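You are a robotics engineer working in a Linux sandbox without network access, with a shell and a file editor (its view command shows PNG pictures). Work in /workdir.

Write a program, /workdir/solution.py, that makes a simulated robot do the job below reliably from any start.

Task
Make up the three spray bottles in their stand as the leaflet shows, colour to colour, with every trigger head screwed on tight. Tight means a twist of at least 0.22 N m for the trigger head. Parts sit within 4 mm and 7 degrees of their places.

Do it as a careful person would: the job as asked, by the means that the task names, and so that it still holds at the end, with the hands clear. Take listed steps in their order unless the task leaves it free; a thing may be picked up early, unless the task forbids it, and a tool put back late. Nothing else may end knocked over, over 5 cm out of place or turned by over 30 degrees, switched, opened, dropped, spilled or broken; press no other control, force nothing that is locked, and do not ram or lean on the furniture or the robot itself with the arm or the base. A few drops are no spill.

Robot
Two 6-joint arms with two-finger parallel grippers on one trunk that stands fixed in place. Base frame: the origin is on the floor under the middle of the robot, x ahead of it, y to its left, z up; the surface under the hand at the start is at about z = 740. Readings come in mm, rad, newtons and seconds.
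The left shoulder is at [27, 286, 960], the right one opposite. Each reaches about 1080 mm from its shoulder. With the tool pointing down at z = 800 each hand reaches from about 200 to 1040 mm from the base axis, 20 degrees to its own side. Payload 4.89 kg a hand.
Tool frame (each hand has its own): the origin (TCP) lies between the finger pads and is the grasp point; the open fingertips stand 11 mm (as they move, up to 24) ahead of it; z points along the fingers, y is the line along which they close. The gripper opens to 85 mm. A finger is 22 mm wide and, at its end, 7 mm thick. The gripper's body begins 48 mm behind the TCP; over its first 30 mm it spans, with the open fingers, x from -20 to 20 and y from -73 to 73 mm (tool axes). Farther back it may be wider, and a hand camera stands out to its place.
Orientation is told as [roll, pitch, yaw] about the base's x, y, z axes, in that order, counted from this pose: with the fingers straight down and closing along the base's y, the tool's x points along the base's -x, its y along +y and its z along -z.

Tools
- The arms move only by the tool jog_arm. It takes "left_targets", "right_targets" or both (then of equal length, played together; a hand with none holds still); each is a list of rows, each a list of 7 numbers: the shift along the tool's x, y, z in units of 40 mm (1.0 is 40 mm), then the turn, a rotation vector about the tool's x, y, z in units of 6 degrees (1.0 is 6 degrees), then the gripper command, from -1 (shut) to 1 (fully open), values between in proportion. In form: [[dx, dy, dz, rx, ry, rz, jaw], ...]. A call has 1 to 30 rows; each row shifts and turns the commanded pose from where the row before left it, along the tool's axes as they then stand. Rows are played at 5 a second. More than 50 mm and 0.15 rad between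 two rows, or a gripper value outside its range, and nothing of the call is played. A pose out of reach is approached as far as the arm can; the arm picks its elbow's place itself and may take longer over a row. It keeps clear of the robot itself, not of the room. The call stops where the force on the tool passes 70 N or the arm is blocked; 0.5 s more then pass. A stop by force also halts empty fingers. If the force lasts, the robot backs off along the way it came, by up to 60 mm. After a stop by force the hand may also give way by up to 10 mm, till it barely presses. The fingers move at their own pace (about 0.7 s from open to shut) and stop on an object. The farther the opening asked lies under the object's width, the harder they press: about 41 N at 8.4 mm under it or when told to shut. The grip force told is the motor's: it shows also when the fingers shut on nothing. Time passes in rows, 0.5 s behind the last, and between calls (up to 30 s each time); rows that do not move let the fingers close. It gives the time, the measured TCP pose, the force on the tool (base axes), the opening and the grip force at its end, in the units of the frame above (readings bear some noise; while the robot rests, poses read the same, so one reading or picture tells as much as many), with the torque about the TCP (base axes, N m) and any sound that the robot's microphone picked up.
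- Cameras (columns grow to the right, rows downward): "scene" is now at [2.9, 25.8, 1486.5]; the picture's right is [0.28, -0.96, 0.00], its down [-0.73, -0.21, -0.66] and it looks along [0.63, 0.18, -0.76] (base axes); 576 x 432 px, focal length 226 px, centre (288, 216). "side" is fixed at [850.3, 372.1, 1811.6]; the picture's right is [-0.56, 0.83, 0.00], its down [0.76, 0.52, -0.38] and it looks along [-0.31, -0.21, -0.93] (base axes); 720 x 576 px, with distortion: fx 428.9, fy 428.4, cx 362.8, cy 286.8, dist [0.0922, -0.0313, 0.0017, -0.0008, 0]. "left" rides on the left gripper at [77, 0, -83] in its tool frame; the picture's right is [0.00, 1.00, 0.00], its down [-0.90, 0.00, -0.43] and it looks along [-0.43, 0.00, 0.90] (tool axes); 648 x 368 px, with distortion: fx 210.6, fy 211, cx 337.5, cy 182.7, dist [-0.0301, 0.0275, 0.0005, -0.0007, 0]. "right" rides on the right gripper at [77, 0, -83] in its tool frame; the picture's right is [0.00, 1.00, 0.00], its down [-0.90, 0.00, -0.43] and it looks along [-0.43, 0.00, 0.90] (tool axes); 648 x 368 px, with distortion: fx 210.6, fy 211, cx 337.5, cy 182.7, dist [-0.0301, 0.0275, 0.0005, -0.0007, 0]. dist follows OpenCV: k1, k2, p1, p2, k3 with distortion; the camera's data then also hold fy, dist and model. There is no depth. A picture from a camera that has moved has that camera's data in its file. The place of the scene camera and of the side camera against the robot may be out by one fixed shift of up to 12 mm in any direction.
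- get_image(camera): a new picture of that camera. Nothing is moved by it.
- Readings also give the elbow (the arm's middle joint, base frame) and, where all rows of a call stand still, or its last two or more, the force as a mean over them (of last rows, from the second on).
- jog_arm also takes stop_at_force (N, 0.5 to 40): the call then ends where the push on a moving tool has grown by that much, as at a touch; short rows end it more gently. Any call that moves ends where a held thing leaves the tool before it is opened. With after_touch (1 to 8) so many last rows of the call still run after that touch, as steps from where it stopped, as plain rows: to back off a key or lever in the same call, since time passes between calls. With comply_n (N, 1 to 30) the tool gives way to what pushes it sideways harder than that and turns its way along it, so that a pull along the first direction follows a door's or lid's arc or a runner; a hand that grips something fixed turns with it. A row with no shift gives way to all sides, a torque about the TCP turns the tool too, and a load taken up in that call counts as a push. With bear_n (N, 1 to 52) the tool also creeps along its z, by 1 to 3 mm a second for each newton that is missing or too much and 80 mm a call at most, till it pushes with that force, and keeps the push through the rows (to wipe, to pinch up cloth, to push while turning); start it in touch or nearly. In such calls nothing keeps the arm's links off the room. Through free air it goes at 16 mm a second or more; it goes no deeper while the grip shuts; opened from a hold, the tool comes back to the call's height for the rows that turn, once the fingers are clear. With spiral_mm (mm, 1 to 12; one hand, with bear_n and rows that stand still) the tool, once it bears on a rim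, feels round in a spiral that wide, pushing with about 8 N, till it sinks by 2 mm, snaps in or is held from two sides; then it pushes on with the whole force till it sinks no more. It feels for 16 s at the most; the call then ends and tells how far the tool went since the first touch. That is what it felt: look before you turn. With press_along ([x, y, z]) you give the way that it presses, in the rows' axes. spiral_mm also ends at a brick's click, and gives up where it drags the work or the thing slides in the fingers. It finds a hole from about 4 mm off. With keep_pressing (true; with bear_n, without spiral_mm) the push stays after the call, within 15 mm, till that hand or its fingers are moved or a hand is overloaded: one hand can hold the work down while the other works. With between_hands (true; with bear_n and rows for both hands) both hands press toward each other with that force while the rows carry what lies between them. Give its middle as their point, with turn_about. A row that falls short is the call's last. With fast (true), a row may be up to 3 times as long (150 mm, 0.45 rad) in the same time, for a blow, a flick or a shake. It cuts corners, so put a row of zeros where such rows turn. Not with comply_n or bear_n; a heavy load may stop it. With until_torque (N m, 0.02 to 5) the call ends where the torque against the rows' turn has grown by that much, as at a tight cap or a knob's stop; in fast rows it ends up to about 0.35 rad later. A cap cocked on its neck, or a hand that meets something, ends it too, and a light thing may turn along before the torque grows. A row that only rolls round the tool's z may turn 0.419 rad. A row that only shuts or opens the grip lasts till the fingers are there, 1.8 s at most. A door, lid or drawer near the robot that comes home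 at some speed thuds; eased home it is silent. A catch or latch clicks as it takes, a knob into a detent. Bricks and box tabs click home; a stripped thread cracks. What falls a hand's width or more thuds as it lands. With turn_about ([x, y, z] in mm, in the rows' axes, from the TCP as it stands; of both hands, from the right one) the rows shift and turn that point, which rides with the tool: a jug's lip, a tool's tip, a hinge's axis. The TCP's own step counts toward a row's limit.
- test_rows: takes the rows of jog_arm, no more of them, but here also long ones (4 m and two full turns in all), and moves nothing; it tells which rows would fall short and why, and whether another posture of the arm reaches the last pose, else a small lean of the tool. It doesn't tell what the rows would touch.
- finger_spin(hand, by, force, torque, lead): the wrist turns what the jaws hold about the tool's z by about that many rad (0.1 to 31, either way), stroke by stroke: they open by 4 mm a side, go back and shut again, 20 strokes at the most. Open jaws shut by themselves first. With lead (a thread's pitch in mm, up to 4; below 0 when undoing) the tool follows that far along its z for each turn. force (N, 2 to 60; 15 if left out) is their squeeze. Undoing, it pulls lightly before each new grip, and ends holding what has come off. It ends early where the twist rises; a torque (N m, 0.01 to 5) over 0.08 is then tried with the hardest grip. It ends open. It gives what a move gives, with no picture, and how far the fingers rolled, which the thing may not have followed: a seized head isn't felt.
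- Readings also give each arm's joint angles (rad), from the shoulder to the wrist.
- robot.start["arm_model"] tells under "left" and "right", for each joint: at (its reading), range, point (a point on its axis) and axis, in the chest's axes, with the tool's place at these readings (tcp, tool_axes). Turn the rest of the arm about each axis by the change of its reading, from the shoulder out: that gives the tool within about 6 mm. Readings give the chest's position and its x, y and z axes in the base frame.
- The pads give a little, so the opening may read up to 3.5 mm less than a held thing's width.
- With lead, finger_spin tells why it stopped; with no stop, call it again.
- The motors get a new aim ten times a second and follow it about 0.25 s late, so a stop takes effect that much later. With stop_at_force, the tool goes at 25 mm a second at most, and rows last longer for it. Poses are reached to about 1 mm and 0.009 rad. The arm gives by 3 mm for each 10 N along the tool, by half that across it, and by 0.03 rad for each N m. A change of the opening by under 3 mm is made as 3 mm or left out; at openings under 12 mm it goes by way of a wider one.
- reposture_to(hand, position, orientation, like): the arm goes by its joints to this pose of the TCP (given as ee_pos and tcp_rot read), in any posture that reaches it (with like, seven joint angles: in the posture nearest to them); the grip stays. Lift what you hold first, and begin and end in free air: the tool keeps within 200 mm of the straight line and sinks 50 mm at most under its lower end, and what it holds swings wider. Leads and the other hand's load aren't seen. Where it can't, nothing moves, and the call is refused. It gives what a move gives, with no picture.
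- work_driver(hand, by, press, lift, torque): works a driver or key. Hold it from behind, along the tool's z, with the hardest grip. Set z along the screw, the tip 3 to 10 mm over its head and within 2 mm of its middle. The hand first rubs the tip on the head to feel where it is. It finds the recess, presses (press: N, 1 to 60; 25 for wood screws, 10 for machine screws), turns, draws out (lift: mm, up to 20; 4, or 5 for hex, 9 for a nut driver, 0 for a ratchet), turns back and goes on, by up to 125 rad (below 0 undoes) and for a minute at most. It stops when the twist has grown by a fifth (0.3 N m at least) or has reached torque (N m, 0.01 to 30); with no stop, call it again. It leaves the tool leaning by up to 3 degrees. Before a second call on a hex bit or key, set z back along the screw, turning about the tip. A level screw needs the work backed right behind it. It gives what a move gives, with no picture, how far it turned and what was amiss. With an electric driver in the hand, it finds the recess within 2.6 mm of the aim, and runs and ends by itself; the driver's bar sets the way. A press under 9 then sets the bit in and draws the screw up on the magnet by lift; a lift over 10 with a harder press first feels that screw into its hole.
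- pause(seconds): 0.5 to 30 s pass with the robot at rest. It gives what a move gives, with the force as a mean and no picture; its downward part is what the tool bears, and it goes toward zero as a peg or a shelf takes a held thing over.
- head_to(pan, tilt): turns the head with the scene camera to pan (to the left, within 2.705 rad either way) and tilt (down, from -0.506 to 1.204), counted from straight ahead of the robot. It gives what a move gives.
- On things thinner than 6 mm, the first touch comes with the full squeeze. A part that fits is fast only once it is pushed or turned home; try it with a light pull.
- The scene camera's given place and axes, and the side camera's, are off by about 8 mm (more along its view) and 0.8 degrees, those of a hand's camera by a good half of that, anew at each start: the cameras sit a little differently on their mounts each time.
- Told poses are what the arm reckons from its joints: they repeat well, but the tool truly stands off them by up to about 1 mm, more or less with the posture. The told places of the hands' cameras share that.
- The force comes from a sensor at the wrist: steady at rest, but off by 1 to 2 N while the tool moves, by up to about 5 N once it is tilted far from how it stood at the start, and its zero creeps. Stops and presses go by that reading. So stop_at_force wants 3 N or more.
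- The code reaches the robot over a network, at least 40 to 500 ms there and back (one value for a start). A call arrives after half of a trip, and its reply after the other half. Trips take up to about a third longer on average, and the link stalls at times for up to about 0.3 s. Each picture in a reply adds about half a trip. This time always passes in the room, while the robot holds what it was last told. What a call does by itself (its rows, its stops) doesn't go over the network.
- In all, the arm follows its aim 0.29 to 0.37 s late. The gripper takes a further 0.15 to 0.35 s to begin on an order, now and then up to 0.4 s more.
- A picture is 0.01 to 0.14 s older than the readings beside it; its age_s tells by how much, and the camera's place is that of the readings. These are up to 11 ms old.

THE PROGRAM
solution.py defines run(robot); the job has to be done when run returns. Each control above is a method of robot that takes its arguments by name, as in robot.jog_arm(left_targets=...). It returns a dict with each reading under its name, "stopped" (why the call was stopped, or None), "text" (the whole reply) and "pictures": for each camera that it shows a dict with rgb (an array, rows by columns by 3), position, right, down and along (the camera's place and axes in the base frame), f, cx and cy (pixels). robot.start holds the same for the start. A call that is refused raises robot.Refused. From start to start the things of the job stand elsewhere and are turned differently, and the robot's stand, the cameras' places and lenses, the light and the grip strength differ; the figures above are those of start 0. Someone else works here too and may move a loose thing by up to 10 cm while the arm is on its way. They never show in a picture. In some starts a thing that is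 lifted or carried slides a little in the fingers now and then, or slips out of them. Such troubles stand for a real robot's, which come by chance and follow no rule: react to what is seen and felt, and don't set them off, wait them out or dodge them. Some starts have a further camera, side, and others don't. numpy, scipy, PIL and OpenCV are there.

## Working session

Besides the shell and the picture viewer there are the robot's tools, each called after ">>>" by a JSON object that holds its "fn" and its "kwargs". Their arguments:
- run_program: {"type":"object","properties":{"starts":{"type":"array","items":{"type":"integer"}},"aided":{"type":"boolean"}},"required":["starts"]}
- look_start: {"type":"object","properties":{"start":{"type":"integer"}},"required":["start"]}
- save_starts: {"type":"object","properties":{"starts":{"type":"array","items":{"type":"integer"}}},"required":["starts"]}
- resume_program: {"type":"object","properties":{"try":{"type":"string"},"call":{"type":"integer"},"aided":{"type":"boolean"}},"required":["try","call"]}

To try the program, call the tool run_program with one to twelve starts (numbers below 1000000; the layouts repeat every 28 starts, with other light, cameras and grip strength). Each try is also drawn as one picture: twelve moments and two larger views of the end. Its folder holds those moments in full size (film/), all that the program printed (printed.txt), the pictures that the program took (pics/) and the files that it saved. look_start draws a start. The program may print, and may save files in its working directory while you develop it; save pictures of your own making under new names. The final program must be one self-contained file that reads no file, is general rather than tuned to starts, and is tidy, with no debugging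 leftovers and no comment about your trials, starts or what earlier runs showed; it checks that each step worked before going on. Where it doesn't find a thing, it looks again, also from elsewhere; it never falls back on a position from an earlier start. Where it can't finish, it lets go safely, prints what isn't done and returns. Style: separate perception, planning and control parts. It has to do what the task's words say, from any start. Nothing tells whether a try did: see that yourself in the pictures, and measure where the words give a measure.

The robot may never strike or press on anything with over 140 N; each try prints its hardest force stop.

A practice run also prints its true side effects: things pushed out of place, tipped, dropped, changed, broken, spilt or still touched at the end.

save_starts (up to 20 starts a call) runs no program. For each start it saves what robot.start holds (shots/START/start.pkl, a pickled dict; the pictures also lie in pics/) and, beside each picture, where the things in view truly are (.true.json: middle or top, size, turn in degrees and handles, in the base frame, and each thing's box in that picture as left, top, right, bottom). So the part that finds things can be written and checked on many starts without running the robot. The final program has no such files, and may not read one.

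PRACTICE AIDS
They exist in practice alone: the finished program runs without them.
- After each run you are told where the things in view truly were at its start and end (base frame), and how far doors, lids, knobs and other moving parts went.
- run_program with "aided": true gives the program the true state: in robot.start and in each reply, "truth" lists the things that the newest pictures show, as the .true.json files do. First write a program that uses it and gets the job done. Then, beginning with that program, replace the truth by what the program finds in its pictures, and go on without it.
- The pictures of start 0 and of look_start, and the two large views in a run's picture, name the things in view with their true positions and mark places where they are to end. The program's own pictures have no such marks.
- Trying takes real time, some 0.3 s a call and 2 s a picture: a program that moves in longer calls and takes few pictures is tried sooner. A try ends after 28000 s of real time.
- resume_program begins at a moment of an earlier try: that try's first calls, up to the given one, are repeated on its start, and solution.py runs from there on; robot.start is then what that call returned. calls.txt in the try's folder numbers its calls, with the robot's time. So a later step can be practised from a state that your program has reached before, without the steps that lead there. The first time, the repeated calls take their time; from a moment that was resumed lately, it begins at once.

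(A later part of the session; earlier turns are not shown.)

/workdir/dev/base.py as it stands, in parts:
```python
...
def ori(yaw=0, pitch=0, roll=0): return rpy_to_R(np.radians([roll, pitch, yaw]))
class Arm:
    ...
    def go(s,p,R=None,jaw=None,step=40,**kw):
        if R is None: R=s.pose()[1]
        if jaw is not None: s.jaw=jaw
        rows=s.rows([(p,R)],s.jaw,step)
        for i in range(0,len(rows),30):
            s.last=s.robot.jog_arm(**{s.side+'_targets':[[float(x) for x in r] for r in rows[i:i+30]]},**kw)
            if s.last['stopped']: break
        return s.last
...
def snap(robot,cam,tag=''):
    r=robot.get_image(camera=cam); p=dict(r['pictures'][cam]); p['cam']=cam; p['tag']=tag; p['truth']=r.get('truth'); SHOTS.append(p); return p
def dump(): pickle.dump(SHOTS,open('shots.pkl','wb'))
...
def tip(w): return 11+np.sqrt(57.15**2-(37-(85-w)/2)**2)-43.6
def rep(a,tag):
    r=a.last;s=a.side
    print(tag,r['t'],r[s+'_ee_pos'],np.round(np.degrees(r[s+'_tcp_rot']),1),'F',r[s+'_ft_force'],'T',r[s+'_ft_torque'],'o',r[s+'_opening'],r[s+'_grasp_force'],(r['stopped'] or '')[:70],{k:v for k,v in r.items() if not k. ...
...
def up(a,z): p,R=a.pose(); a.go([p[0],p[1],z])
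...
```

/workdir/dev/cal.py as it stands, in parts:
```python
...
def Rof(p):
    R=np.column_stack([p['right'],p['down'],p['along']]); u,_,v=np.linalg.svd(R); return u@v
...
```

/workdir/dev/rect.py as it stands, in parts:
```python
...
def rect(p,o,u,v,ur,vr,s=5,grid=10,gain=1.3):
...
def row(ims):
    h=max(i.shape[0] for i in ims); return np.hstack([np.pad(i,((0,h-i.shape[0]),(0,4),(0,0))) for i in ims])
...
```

View /workdir/dev/m.png

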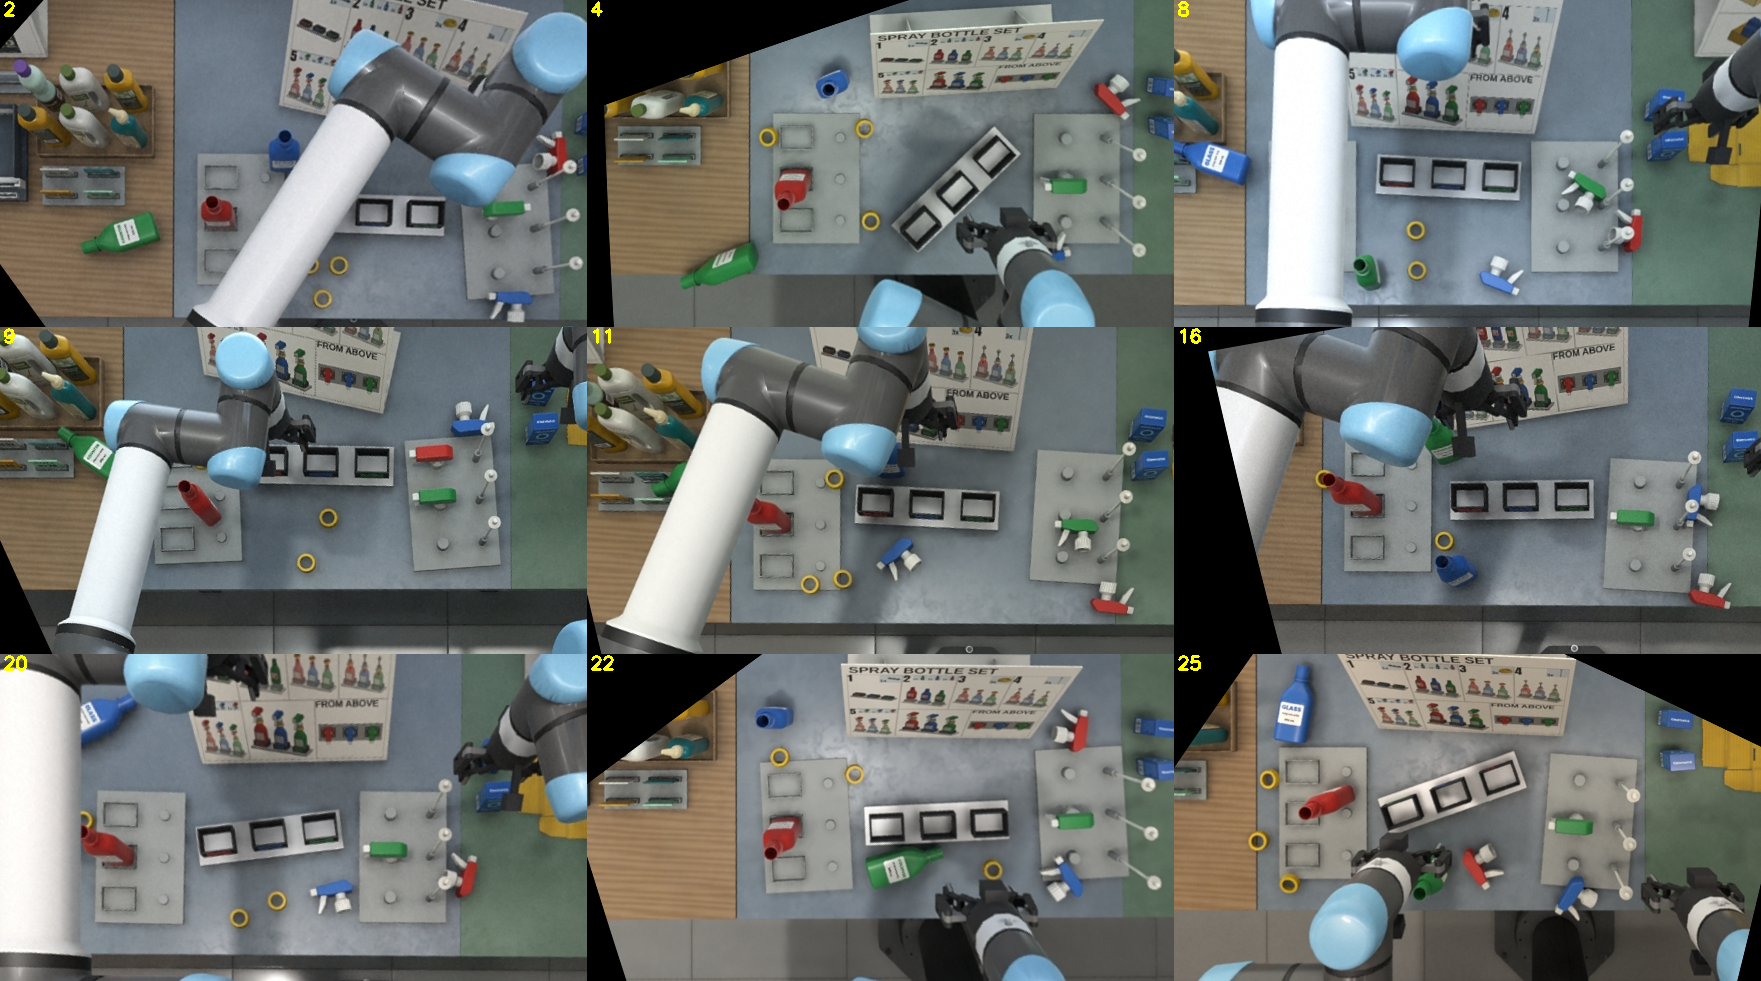

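```bash
cd /workdir
cat > dev/p1_common.py <<'E'
"""Makes up three spray bottles in their stand: bottles, collars, dip tubes, trigger heads.

Parts of this file: geometry and part shapes, perception, planning, control, the job.
Lengths are in mm; a pose is a 4 x 4 matrix in the robot's base frame.
"""
import itertools

import cv2
import numpy as np
from scipy import ndimage
from scipy.optimize import least_squares
from scipy.spatial import ConvexHull, cKDTree
from scipy.spatial.transform import Rotation

# ======================================================================================
# Geometry
# ======================================================================================

TABLE = 740.0
UP = np.array([0.0, 0.0, 1.0])
DEG = np.pi / 180


def shift(x=0.0, y=0.0, z=0.0):
    pose = np.eye(4)
    pose[:3, 3] = x, y, z
    return pose


def turn(x=0.0, y=0.0, z=0.0):
    """The pose that turns by this rotation vector, in degrees."""
    pose = np.eye(4)
    pose[:3, :3] = cv2.Rodrigues(np.array([x, y, z], float) * DEG)[0]
    return pose


def inverse(pose):
    return np.linalg.inv(pose)


def apply(pose, points):
    return np.asarray(points, float) @ pose[:3, :3].T + pose[:3, 3]


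def unit(vectors):
    return vectors / np.maximum(np.linalg.norm(vectors, axis=-1, keepdims=True), 1e-12)


def wrap(degrees, period=360.0):
    return (degrees + period / 2) % period - period / 2


def yaw_of(pose):
    return np.arctan2(pose[1, 0] - pose[0, 1], pose[0, 0] + pose[1, 1]) / DEG


def tilt_of(pose):
    return np.arccos(np.clip(pose[2, 2], -1, 1)) / DEG


def rotation_between(a, b):
    """The rotation vector from pose a to pose b, in degrees about the axes of a."""
    return Rotation.from_matrix(a[:3, :3].T @ b[:3, :3]).as_rotvec() / DEG


def gap(a, b):
    """How far apart two poses are, in mm and in degrees."""
    return np.linalg.norm(a[:3, 3] - b[:3, 3]), np.linalg.norm(rotation_between(a, b))


def blend(a, b, share):
    place = a[:3, 3] + share * (b[:3, 3] - a[:3, 3])
    return shift(*(place - a[:3, 3])) @ a @ turn(*(share * rotation_between(a, b)))


def tool_pose(place, yaw=0.0, pitch=0.0, roll=0.0):
    """A pose of the tool; with no angles the fingers point straight down."""
    return shift(*place) @ turn(z=yaw) @ turn(y=pitch) @ turn(x=roll) @ turn(y=180)


def fingertip(opening):
    """How far the fingertips stand ahead of the TCP: they swing on links as they close."""
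    return np.sqrt(57.15 ** 2 - (opening / 2 - 5.5) ** 2) - 32.6

E
cat > dev/kin.py <<'E'
class Kinematics:
    """Closed-form kinematics of one arm, elbow up and with the wrist as at the start."""

    def __init__(self, model, chest):
        joints = [0, 1, 3, 4, 5, 6]
        points = np.array(model["point"])[joints] + chest
        axes = np.array(model["axis"])[joints]
        normal = axes[1]
        self.base = points[0]
        self.limits = np.array(model["range"])[joints] + [0.06, -0.06]
        self.limits[2, 0] = 0.22
        self.limits[4] = 0.3, np.pi - 0.3
        self.upper, self.fore = (np.linalg.norm(np.cross(points[i + 1] - points[i], normal)) for i in (1, 2))
        self.wrist = np.linalg.norm(np.cross(points[4] - points[5], axes[5]))
        self.hand = abs((points[4] - chest - model["tcp"]) @ axes[5])
        self.offset = (points[4] - self.base) @ normal

    def solve(self, poses):
        """Joint angles for tool poses, and how far (rad) they stay inside their limits."""
        along, across = poses[..., :3, 2], poses[..., :3, 1]
        centre = poses[..., :3, 3] - self.hand * along - self.base
        reach = np.sqrt(np.maximum(centre[..., 0] ** 2 + centre[..., 1] ** 2 - self.offset ** 2, 1.0))
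        pan = np.arctan2(centre[..., 1], centre[..., 0]) - np.arctan2(self.offset, reach)
        out, normal = self.plane(pan)
        link = unit(np.cross(along, normal))
        link_out, link_up = (link * out).sum(-1), link[..., 2]
        far, high = reach - self.wrist * link_out, centre[..., 2] - self.wrist * link_up
        cosine = (far ** 2 + high ** 2 - self.upper ** 2 - self.fore ** 2) / (2 * self.upper * self.fore)
        elbow = np.arccos(np.clip(cosine, -1, 1))
        lift = np.arctan2(far, high) - np.arctan2(self.fore * np.sin(elbow), self.upper + self.fore * cosine)
        bend = lift + elbow - np.arctan2(-link_up, link_out)
        swing = np.arccos(np.clip((normal * along).sum(-1), -1, 1))
        level = np.cross(link, along)
        roll = np.arctan2((across * link).sum(-1), (across * level).sum(-1))
        joints = np.stack([pan, lift, elbow, bend, swing, roll], -1)
        slack = np.minimum(joints - self.limits[:, 0], self.limits[:, 1] - joints).min(-1)
        return joints, np.where(reach > 1.0, slack, -1.0)

    @staticmethod
    def plane(pan):
        zero = np.zeros_like(pan)
        return np.stack([np.cos(pan), np.sin(pan), zero], -1), np.stack([-np.sin(pan), np.cos(pan), zero], -1)

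    def forward(self, joints):
        """Tool poses for joint angles, and the elbow and wrist points on the way there."""
        pan, lift, elbow, bend, swing, roll = np.moveaxis(joints, -1, 0)
        out, normal = self.plane(pan)

        def ray(angle):
            return np.sin(angle)[..., None] * out + np.cos(angle)[..., None] * UP

        knee = self.base + self.upper * ray(lift)
        first = knee + self.fore * ray(lift + elbow)
        second = first + self.offset * normal
        link = ray(lift + elbow - bend + np.pi / 2)
        third = second + self.wrist * link
        along = np.cos(swing)[..., None] * normal + np.sin(swing)[..., None] * np.cross(normal, link)
        across = np.cos(roll)[..., None] * np.cross(link, along) + np.sin(roll)[..., None] * link
        poses = np.zeros(pan.shape + (4, 4))
        poses[..., :3, :] = np.stack([np.cross(across, along), across, along, third + self.hand * along], -1)
        poses[..., 3, 3] = 1
        return poses, np.stack([knee, first, second, third], -2)

E
cat dev/p1_common.py dev/kin.py > dev/tk.py; cat >> dev/tk.py <<'E'
import pickle
np.set_printoptions(suppress=True,precision=3,linewidth=200)
for s in (0,5,26):
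    d=pickle.load(open(f'shots/{s}/start.pkl','rb'))
    for c in ('left','right'):
        K=Kinematics(d['arm_model'][c],np.array(d['chest position'])); r=np.degrees(d[c+'_tcp_rot'])
        P=tool_pose(d[c+'_ee_pos'],r[2],r[1],r[0]); q,sl=K.solve(P); print(q,sl,d[c+'_joint angles'],np.abs(K.forward(q)[0]-P).max(),K.upper,K.fore,K.wrist,K.hand,K.offset,K.base)
K=Kinematics(d['arm_model']['left'],np.array(d['chest position']))
P=tool_pose([700.6, 214.2, 1049.8],0,-29.85,-0.1);q=K.solve(P)[0];print(q,[0.134, 0.236, 0.0, 1.763, 2.517, 1.635, 0.115],np.abs(K.forward(q)[0]-P).max())
E
python3 dev/tk.py
```

```text
[-0.243  0.257  1.415  1.672  1.571 -0.245] 1.1950363150195962 [0.243, 0.257, 0.0, 1.417, 1.674, 1.571, 0.246] 1.6721921383143116e-16 425.0461625184964 392.0497813639594 99.99515290990661 242.05100999999996 -134.04920000000004 [ 59.9 420.1 959.9]
[0.043 0.054 1.587 1.639 1.573 0.042] 1.2149563414488922 [0.044, 0.054, 0.0, 1.588, 1.639, 1.573, 0.04] 5.684341886080802e-14 425.0261985687809 391.9591653460501 100.02448733603985 242.06310000000013 133.96894000000003 [  59.9 -419.9  959.9]
[-0.071  0.171  1.4    1.57   1.571 -0.072] 1.179613821583111 [0.072, 0.169, 0.0, 1.401, 1.571, 1.571, 0.073] 2.2737367544323206e-13 425.01246979682 391.99537275440224 99.91545647277795 242.0443 -134.0241 [ 59.9 420.  960. ]
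[-0.013 -0.178  1.748  1.57   1.569 -0.013] 1.0546753434357705 [-0.014, -0.178, 0.0, 1.747, 1.569, 1.569, -0.012] 2.2737367544323206e-13 424.99806652607003 392.02912406073295 100.06855511963786 242.03906000000006 133.95937 [  59.9 -420.   960. ]
[-0.476  0.338  1.304  1.642  1.571 -0.476] 1.0841829729209063 [0.476, 0.339, 0.0, 1.304, 1.642, 1.571, 0.476] 2.2737367544323206e-13 425.0626342586533 392.0361315560268 100.03261615794368 242.1175099999999 -133.95696 [ 60. 420. 960.]
[-0.624 -0.513  2.085  1.572  1.571 -0.622] 0.7174727425051044 [-0.625, -0.513, 0.0, 2.086, 1.573, 1.571, -0.623] 1.1368683772161603e-13 425.01746528159117 391.9895089207218 99.9846936476489 242.01266000000007 134.01164999999997 [  60. -420.  960.]
[-0.134  0.236  1.763  2.517  1.506 -0.117] [0.134, 0.236, 0.0, 1.763, 2.517, 1.635, 0.115] 1.1368683772161603e-13
```

```bash
cd /workdir; cat dev/base.py > solution.py; cat >> solution.py <<'E'
SURVEY={'left':[(470,120,1080,0,15,0),(560,200,1090,-80,5,0),(700,130,1070,0,0,-10),(760,330,1070,20,-10,0),(620,470,1080,-80,-10,10),(740,620,1080,0,0,10),(600,680,1090,80,5,0),(470,720,1080,10,15,0),(560,400,1080,80,-10,-10),(470,430,1070,0,20,0),(600,330,1060,-10,-15,0)],
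'right':[(480,-420,1080,0,15,0),(600,-300,1090,-80,5,0),(720,-380,1070,0,0,-10),(750,-160,1070,20,-10,0),(620,-40,1080,-80,-10,10),(680,20,1070,20,0,10),(560,-40,1090,80,5,0),(460,60,1080,10,15,0),(560,-250,1080,80,-10,-10),(460,-170,1070,0,20,0),(600,-130,1060,10,-15,0)]}
PARK={'left':(380,760,1150),'right':(380,-700,1150)}
def run(robot):
    L=Arm(robot,'left'); R=Arm(robot,'right')
    up(R,1120); R.go(PARK['right'],ori(0)); L.last=R.last
    for A in (L,R):
        A.last=robot.pause(seconds=0.5); up(A,1090)
        for x,y,z,yaw,pitch,roll in SURVEY[A.side]:
            A.go([x,y,z],ori(yaw,pitch,roll),step=48); snap(robot,A.side,'cal')['opening']=A.last[A.side+'_opening']
            e=np.linalg.norm(A.pose()[0]-[x,y,z])
            if e>3 or A.last['stopped']: print('short',A.side,x,y,e,A.last['stopped'])
        if A is L: A.go(PARK['left'],ori(0),step=48)
    if robot.start['left_ee_pos'][0]==608.1:
        for tg in ([500,-100,1050],[600,-200,1000]):
            for i in range(4):
                R.go(tg,ori(10)); rep(R,'conv')
        r=robot.test_rows(right_targets=[[0,2,0,0,0,0,1],[-3,10,0,0,0,0,1],[-3,10,0,0,0,0,1]]); print(r)
        r=robot.test_rows(right_targets=[[0,2,0,0,0,0,1]]); print(r)
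        R.go([550,-80,1130],ori(90,-65)); L.last=R.last
        L.go([550,200,1060],ori(0)); snap(robot,'right','grip'); print(L.pose())
        L.go([550,200,1060],ori(90),jaw=0); snap(robot,'right','grip'); print(L.pose())
        L.go([550,200,1060],ori(90),jaw=1); snap(robot,'right','grip')
        L.go([550,200,1060],ori(90),jaw=-0.4); snap(robot,'right','grip')
    dump()
E
```

```text
(no output)
```

>>> {"fn": "run_program", "kwargs": {"starts": [0], "aided": true}}

```text
start 0: the program ran to its end; ended at 106 s after 70 calls; force stops 0; side effects: none; picture: runs/010_start0/film.png
truly, at the start (base frame, mm): bottle stand middle [604.0, 227.0, 763.0], turned -91.0 degrees; washroom refill bottle middle [535.0, 555.0, 834.0], turned -90.0 degrees; warning collar middle [428.0, 620.0, 751.0], turned 154.0 degrees; dip tube middle [475.0, -194.0, 835.0], turned -90.0 degrees; glass refill bottle middle [796.0, 571.0, 826.0], turned 160.0 degrees; warning collar middle [369.0, 234.0, 745.0], turned -174.0 degrees; dip tube middle [571.0, -194.0, 835.0], turned -90.0 degrees; counter refill bottle middle [446.0, 251.0, 826.0], turned 86.0 degrees; warning collar middle [355.0, 353.0, 745.0], turned 157.0 degrees; dip tube middle [666.0, -195.0, 835.0], turned -90.0 degrees; trigger head middle [646.0, -136.0, 765.0], turned -99.0 degrees; trigger head middle [439.0, 121.0, 757.0], turned 55.0 degrees; trigger head middle [541.0, -97.0, 782.0], turned 125.0 degrees; cistern block box middle [660.0, -285.0, 781.0], turned -86.0 degrees; spray leaflet middle [849.0, 214.0, 873.0], turned -92.0 degrees; cistern block box middle [750.0, -280.0, 781.0], turned -96.0 degrees
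truly, at the end (base frame, mm): bottle stand middle [604.0, 227.0, 763.0], turned -91.0 degrees; washroom refill bottle middle [535.0, 555.0, 834.0], turned -90.0 degrees; warning collar middle [428.0, 620.0, 751.0], turned 154.0 degrees; dip tube middle [475.0, -194.0, 835.0], turned -90.0 degrees; glass refill bottle middle [796.0, 571.0, 826.0], turned 160.0 degrees; warning collar middle [369.0, 234.0, 745.0], turned -174.0 degrees; dip tube middle [571.0, -194.0, 835.0], turned -90.0 degrees; counter refill bottle middle [446.0, 251.0, 826.0], turned 86.0 degrees; warning collar middle [355.0, 353.0, 745.0], turned 157.0 degrees; dip tube middle [666.0, -195.0, 835.0], turned -90.0 degrees; trigger head middle [646.0, -136.0, 765.0], turned -99.0 degrees; trigger head middle [439.0, 121.0, 757.0], turned 55.0 degrees; trigger head middle [541.0, -97.0, 782.0], turned 125.0 degrees; spray leaflet middle [849.0, 214.0, 873.0], turned -92.0 degrees; trigger board middle [571.0, -134.0, 764.0], turned -90.0 degrees; cistern block box middle [660.0, -285.0, 781.0], turned -86.0 degrees
truly, parts that move: yellow display tray right front ear turns from 90 (shut) to 0 (open) degrees: 0 at the start, 0 to 0 on the way, 0 at the end; yellow display tray front wall turns from 90 (shut) to 0 (open) degrees: 0 at the start, 0 to 0 on the way, 0 at the end; yellow display tray left front ear turns from 90 (shut) to 0 (open) degrees: 0 at the start, 0 to 0 on the way, 0 at the end; yellow display tray left inner wall turns from 90 (shut) to 0 (open) degrees: 0 at the start, 0 to 0 on the way, 0 at the end
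5.0, 834.0], 'size': [66.0, 44.0, 172.0], 'yaw': -90.0, 'tilt': 0, 'foot_top_z': [748.0, 920.0]}, {'name': 'warning collar', 'centre': [428.0, 620.0, 751.0], 'size': [44.0, 44.0, 11.0], 'yaw': 154.0, 'tilt': 15, 'foot_top_z': [738.0, 764.0]}, {'name': 'dip tube', 'centre': [475.0, -194.0, 835.0], 'size': [26.0, 26.0, 174.0], 'yaw': -90.0, 'tilt': 0, 'foot_top_z': [748.0, 922.0]}, {'name': 'glass refill bottle', 'centre': [796.0, 571.0, 826.0], 'size': [66.0, 44.0, 172.0], 'yaw': 160.0, 'tilt': 0, 'foot_top_z': [740.0, 912.0]}, {'name': 'warning collar', 'centre': [369.0, 234.0, 745.0], 'size': [44.0, 44.0, 11.0], 'yaw': -174.0, 'tilt': 0, 'foot_top_z': [740.0, 751.0]}, {'name': 'dip tube', 'centre': [571.0, -194.0, 835.0], 'size': [26.0, 26.0, 174.0], 'yaw': -90.0, 'tilt': 0, 'foot_top_z': [748.0, 922.0]}, {'name': 'counter refill bottle', 'centre': [446.0, 251.0, 826.0], 'size': [66.0, 44.0, 172.0], 'yaw': 86.0, 'tilt': 0, 'foot_top_z': [740.0, 912.0]}, {'name': 'warning collar', 'centre': [355.0, 353.0, 745.0], 'size': [44.0, 44.0, 11.0], 'yaw': 157.0, 'tilt': 0, 'foot_top_z': [740.0, 751.0]}, {'name': 'dip tube', 'centre': [666.0, -195.0, 835.0], 'size': [26.0, 26.0, 174.0], 'yaw': -90.0, 'tilt': 0, 'foot_top_z': [748.0, 922.0]}, {'name': 'trigger head', 'centre': [646.0, -136.0, 765.0], 'size': [35.0, 97.0, 68.0], 'yaw': -99.0, 'tilt': 94, 'foot_top_z': [744.0, 785.0]}, {'name': 'trigger head', 'centre': [439.0, 121.0, 757.0], 'size': [35.0, 97.0, 68.0], 'yaw': 55.0, 'tilt': 94, 'foot_top_z': [736.0, 777.0]}, {'name': 'trigger head', 'centre': [541.0, -97.0, 782.0], 'size': [35.0, 97.0, 68.0], 'yaw': 125.0, 'tilt': 0, 'foot_top_z': [748.0, 816.0]}, {'name': 'cistern block box', 'centre': [660.0, -285.0, 781.0], 'size': [54.0, 36.0, 82.0], 'yaw': -86.0, 'tilt': 0, 'foot_top_z':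 [740.0, 822.0]}, {'name': 'trigger board', 'centre': [571.0, -134.0, 764.0], 'size': [200.0, 300.0, 48.0], 'yaw': -90.0, 'tilt': 0, 'foot_top_z': [740.0, 788.0]}, {'name': 'cistern block box', 'centre': [750.0, -280.0, 781.0], 'size': [54.0, 36.0, 82.0], 'yaw': -96.0, 'tilt': 0, 'foot_top_z': [740.0, 822.0]}], 'pictures': {}}
(array([ 551.5,  200.9, 1061.6]), array([[-0.999983  , -0.00501194, -0.00297993],
       [-0.00499996,  0.99997944, -0.00401494],
       [ 0.003     , -0.00399997, -0.9999875 ]]))
(array([ 549.9,  199.4, 1060.4]), array([[ 0.00120367, -0.99999928,  0.        ],
       [-0.99999928, -0.00120367,  0.        ],
       [ 0.        ,  0.        , -1.        ]]))
```

```bash
cd /workdir; head -c 1500 $(ls -d runs/* | tail -1)/printed.txt
```

```text
conv 81.6 [499.9, -100.3, 1050.2] [ 0.  -0.4 10.2] F [0.3, -0.3, -0.4] T [0.06, 0.04, -0.02] o 85.2 0.0  
conv 82.5 [500.2, -100.4, 1050.0] [0.2 0.2 9.7] F [0.2, -0.5, 0.4] T [0.08, 0.02, 0.01] o 85.2 0.0  
conv 83.5 [499.6, -99.4, 1050.1] [ 0.2  0.2 10.2] F [0.3, -0.2, 0.0] T [0.03, 0.04, 0.0] o 85.2 0.0  
conv 84.5 [500.1, -100.3, 1050.2] [-0.3 -0.3 10.2] F [-0.1, 0.1, 0.1] T [0.0, -0.03, 0.0] o 85.2 0.1  
conv 86.0 [599.7, -200.8, 999.0] [0.2 0.1 9.7] F [-0.9, -0.4, 0.2] T [0.05, -0.14, 0.0] o 85.2 0.1  
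conv 87.0 [600.2, -199.5, 1000.3] [ 0.   0.  10.2] F [0.0, -0.6, 0.0] T [0.09, -0.01, 0.01] o 85.2 0.0  
conv 88.0 [599.5, -200.8, 1000.2] [ 0.   0.  10.2] F [0.0, -0.5, 0.2] T [0.11, 0.01, 0.02] o 85.2 0.1  
conv 88.9 [600.0, -199.5, 1000.2] [0.  0.  9.7] F [0.1, -0.5, 0.4] T [0.07, 0.02, 0.01] o 85.2 0.0  
{'stopped': None, 'text': 'right hand would fall short: row 2, 3 (row 2: joint 3 at its end (1 is at the shoulder); short by 47.0 mm and 0.0 rad; no clear posture reaches the last pose from here)', 'right hand would fall short': 'row 2, 3 (row 2: joint 3 at its end (1 is at the shoulder); short by 47.0 mm and 0.0 rad; no clear posture reaches the last pose from here)', 'truth': [{'name': 'bottle stand', 'centre': [604.0, 227.0, 763.0], 'size': [330.0, 90.0, 46.0], 'yaw': -91.0, 'tilt': 0, 'foot_top_z': [740.0, 786.0]}, {'name': 'washroom refill bottle', 'centre': [535.0, 555.0, 834.0], 'size': [66.0, 44.0, 172.0], 'yaw': -90.0, 'tilt': 0, 'foot_top_z': [748.0, 920.0]},
```

```bash
cd /workdir; grep -o "'text': '[^']*'" runs/010_start0/printed.txt; cat dev/p1_common.py dev/kin.py > dev/tk.py; cat >> dev/tk.py <<'E'
import pickle
from cal import Rof
np.set_printoptions(suppress=True,precision=3,linewidth=200)
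A=[];B=[]
for s in range(28):
    d=pickle.load(open(f'shots/{s}/start.pkl','rb'))
    for c in ('left','right'):
        r=np.degrees(d[c+'_tcp_rot']); P=tool_pose(d[c+'_ee_pos'],r[2],r[1],r[0]); p=d['pictures'][c]
        C=np.eye(4); C[:3,:3]=Rof(p); C[:3,3]=p['position']
        M=inverse(P)@C; A.append(np.r_[M[:3,3],Rotation.from_matrix(M[:3,:3]).as_rotvec(),M[:3,2]])
        m=d['arm_model'][c]; Q=np.eye(4); Q[:3,:3]=np.array(m['tool_axes']).T; Q[:3,3]=np.array(m['tcp'])+[0,0,960]
        M=inverse(Q)@C; B.append(np.r_[M[:3,3],Rotation.from_matrix(M[:3,:3]).as_rotvec(),M[:3,2]])
np.set_printoptions(precision=4)
print(np.mean(A,0),np.std(A,0));print(np.mean(B,0),np.std(B,0))
E
python3 dev/tk.py; cat > dev/t.py <<'E'
from rect import *
S=pickle.load(open('runs/010_start0/shots.pkl','rb'))
a=rect(S[22],[551.5,200.9,1061.6],[1,0,0],[0,0,1],(-130,90),(-30,270),2.2,20,gain=2)
b=rect(S[23],[550,199.4,1060.4],[1,0,0],[0,0,1],(-90,90),(-30,270),2.2,20,gain=2)
c=rect(S[24],[550,199.4,1060.4],[1,0,0],[0,0,1],(-90,90),(-30,270),2.2,20,gain=2)
d=rect(S[25],[550,199.4,1060.4],[1,0,0],[0,0,1],(-90,90),(-30,270),2.2,20,gain=2)
cv2.imwrite('dev/m.png',row([a,b,c,d]))
E
python3 dev/t.py
```

```text
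'text': 'right hand would fall short: row 2, 3 (row 2: joint 3 at its end (1 is at the shoulder); short by 47.0 mm and 0.0 rad; no clear posture reaches the last pose from here)'
'text': 'every row is in reach'
[ 76.8852   0.0117 -82.8637  -0.3489  -0.349    1.5425  -0.4304  -0.0001   0.9026] [0.2946 0.3566 0.2687 0.0011 0.0011 0.0009 0.0009 0.001  0.0004]
[ 76.8517   0.1001 -82.8916  -0.3489  -0.349    1.5423  -0.4304   0.       0.9026] [0.3043 0.349  0.2301 0.0009 0.0009 0.0008 0.0007 0.0009 0.0003]
```

View /workdir/dev/m.png

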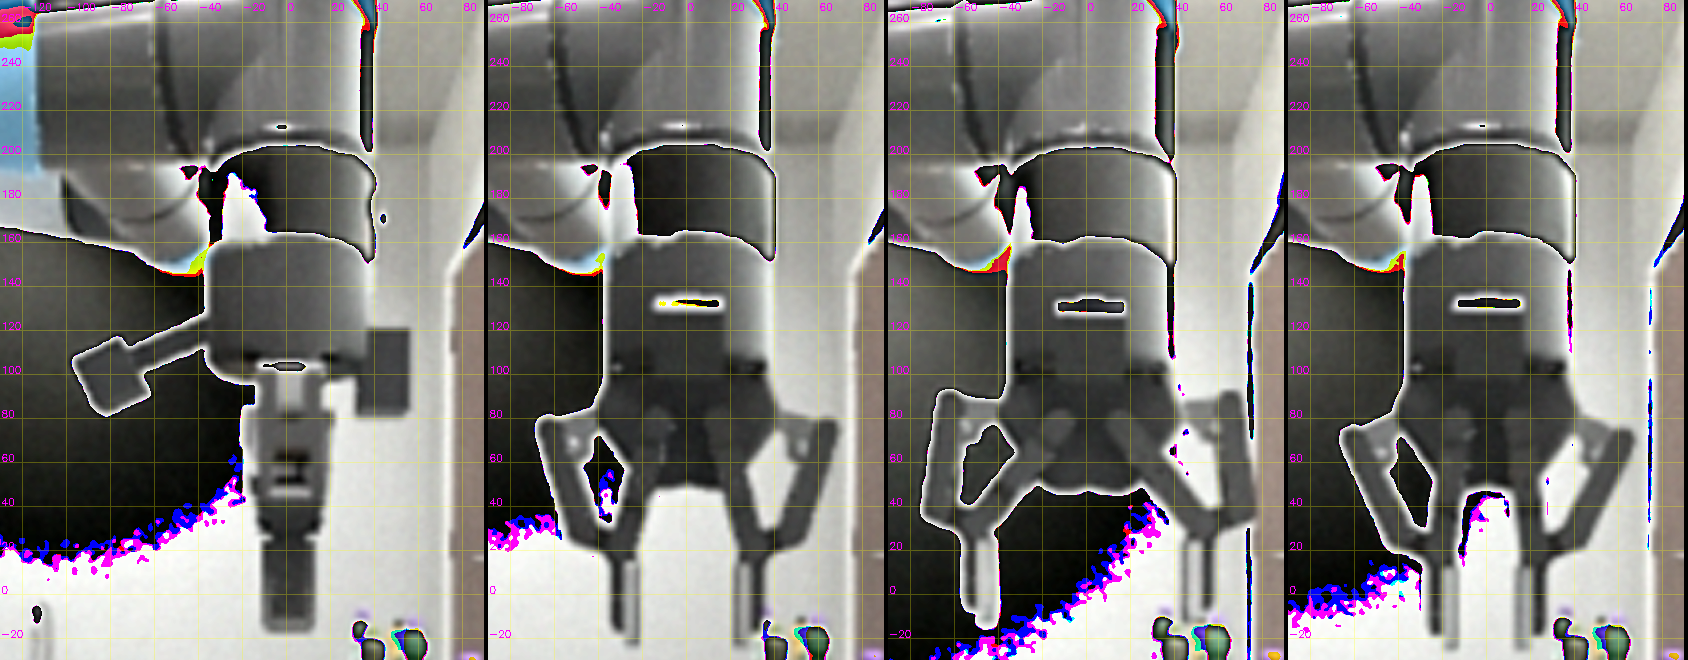

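```bash
cd /workdir; python3 - <<'E'
s=open('solution.py').read()
a=s.index("    if robot.start['left_ee_pos'][0]==608.1:"); b=s.index("    dump()\n",a)
open('solution.py','w').write(s[:a]+s[b:])
E
```

```text
(no output)
```

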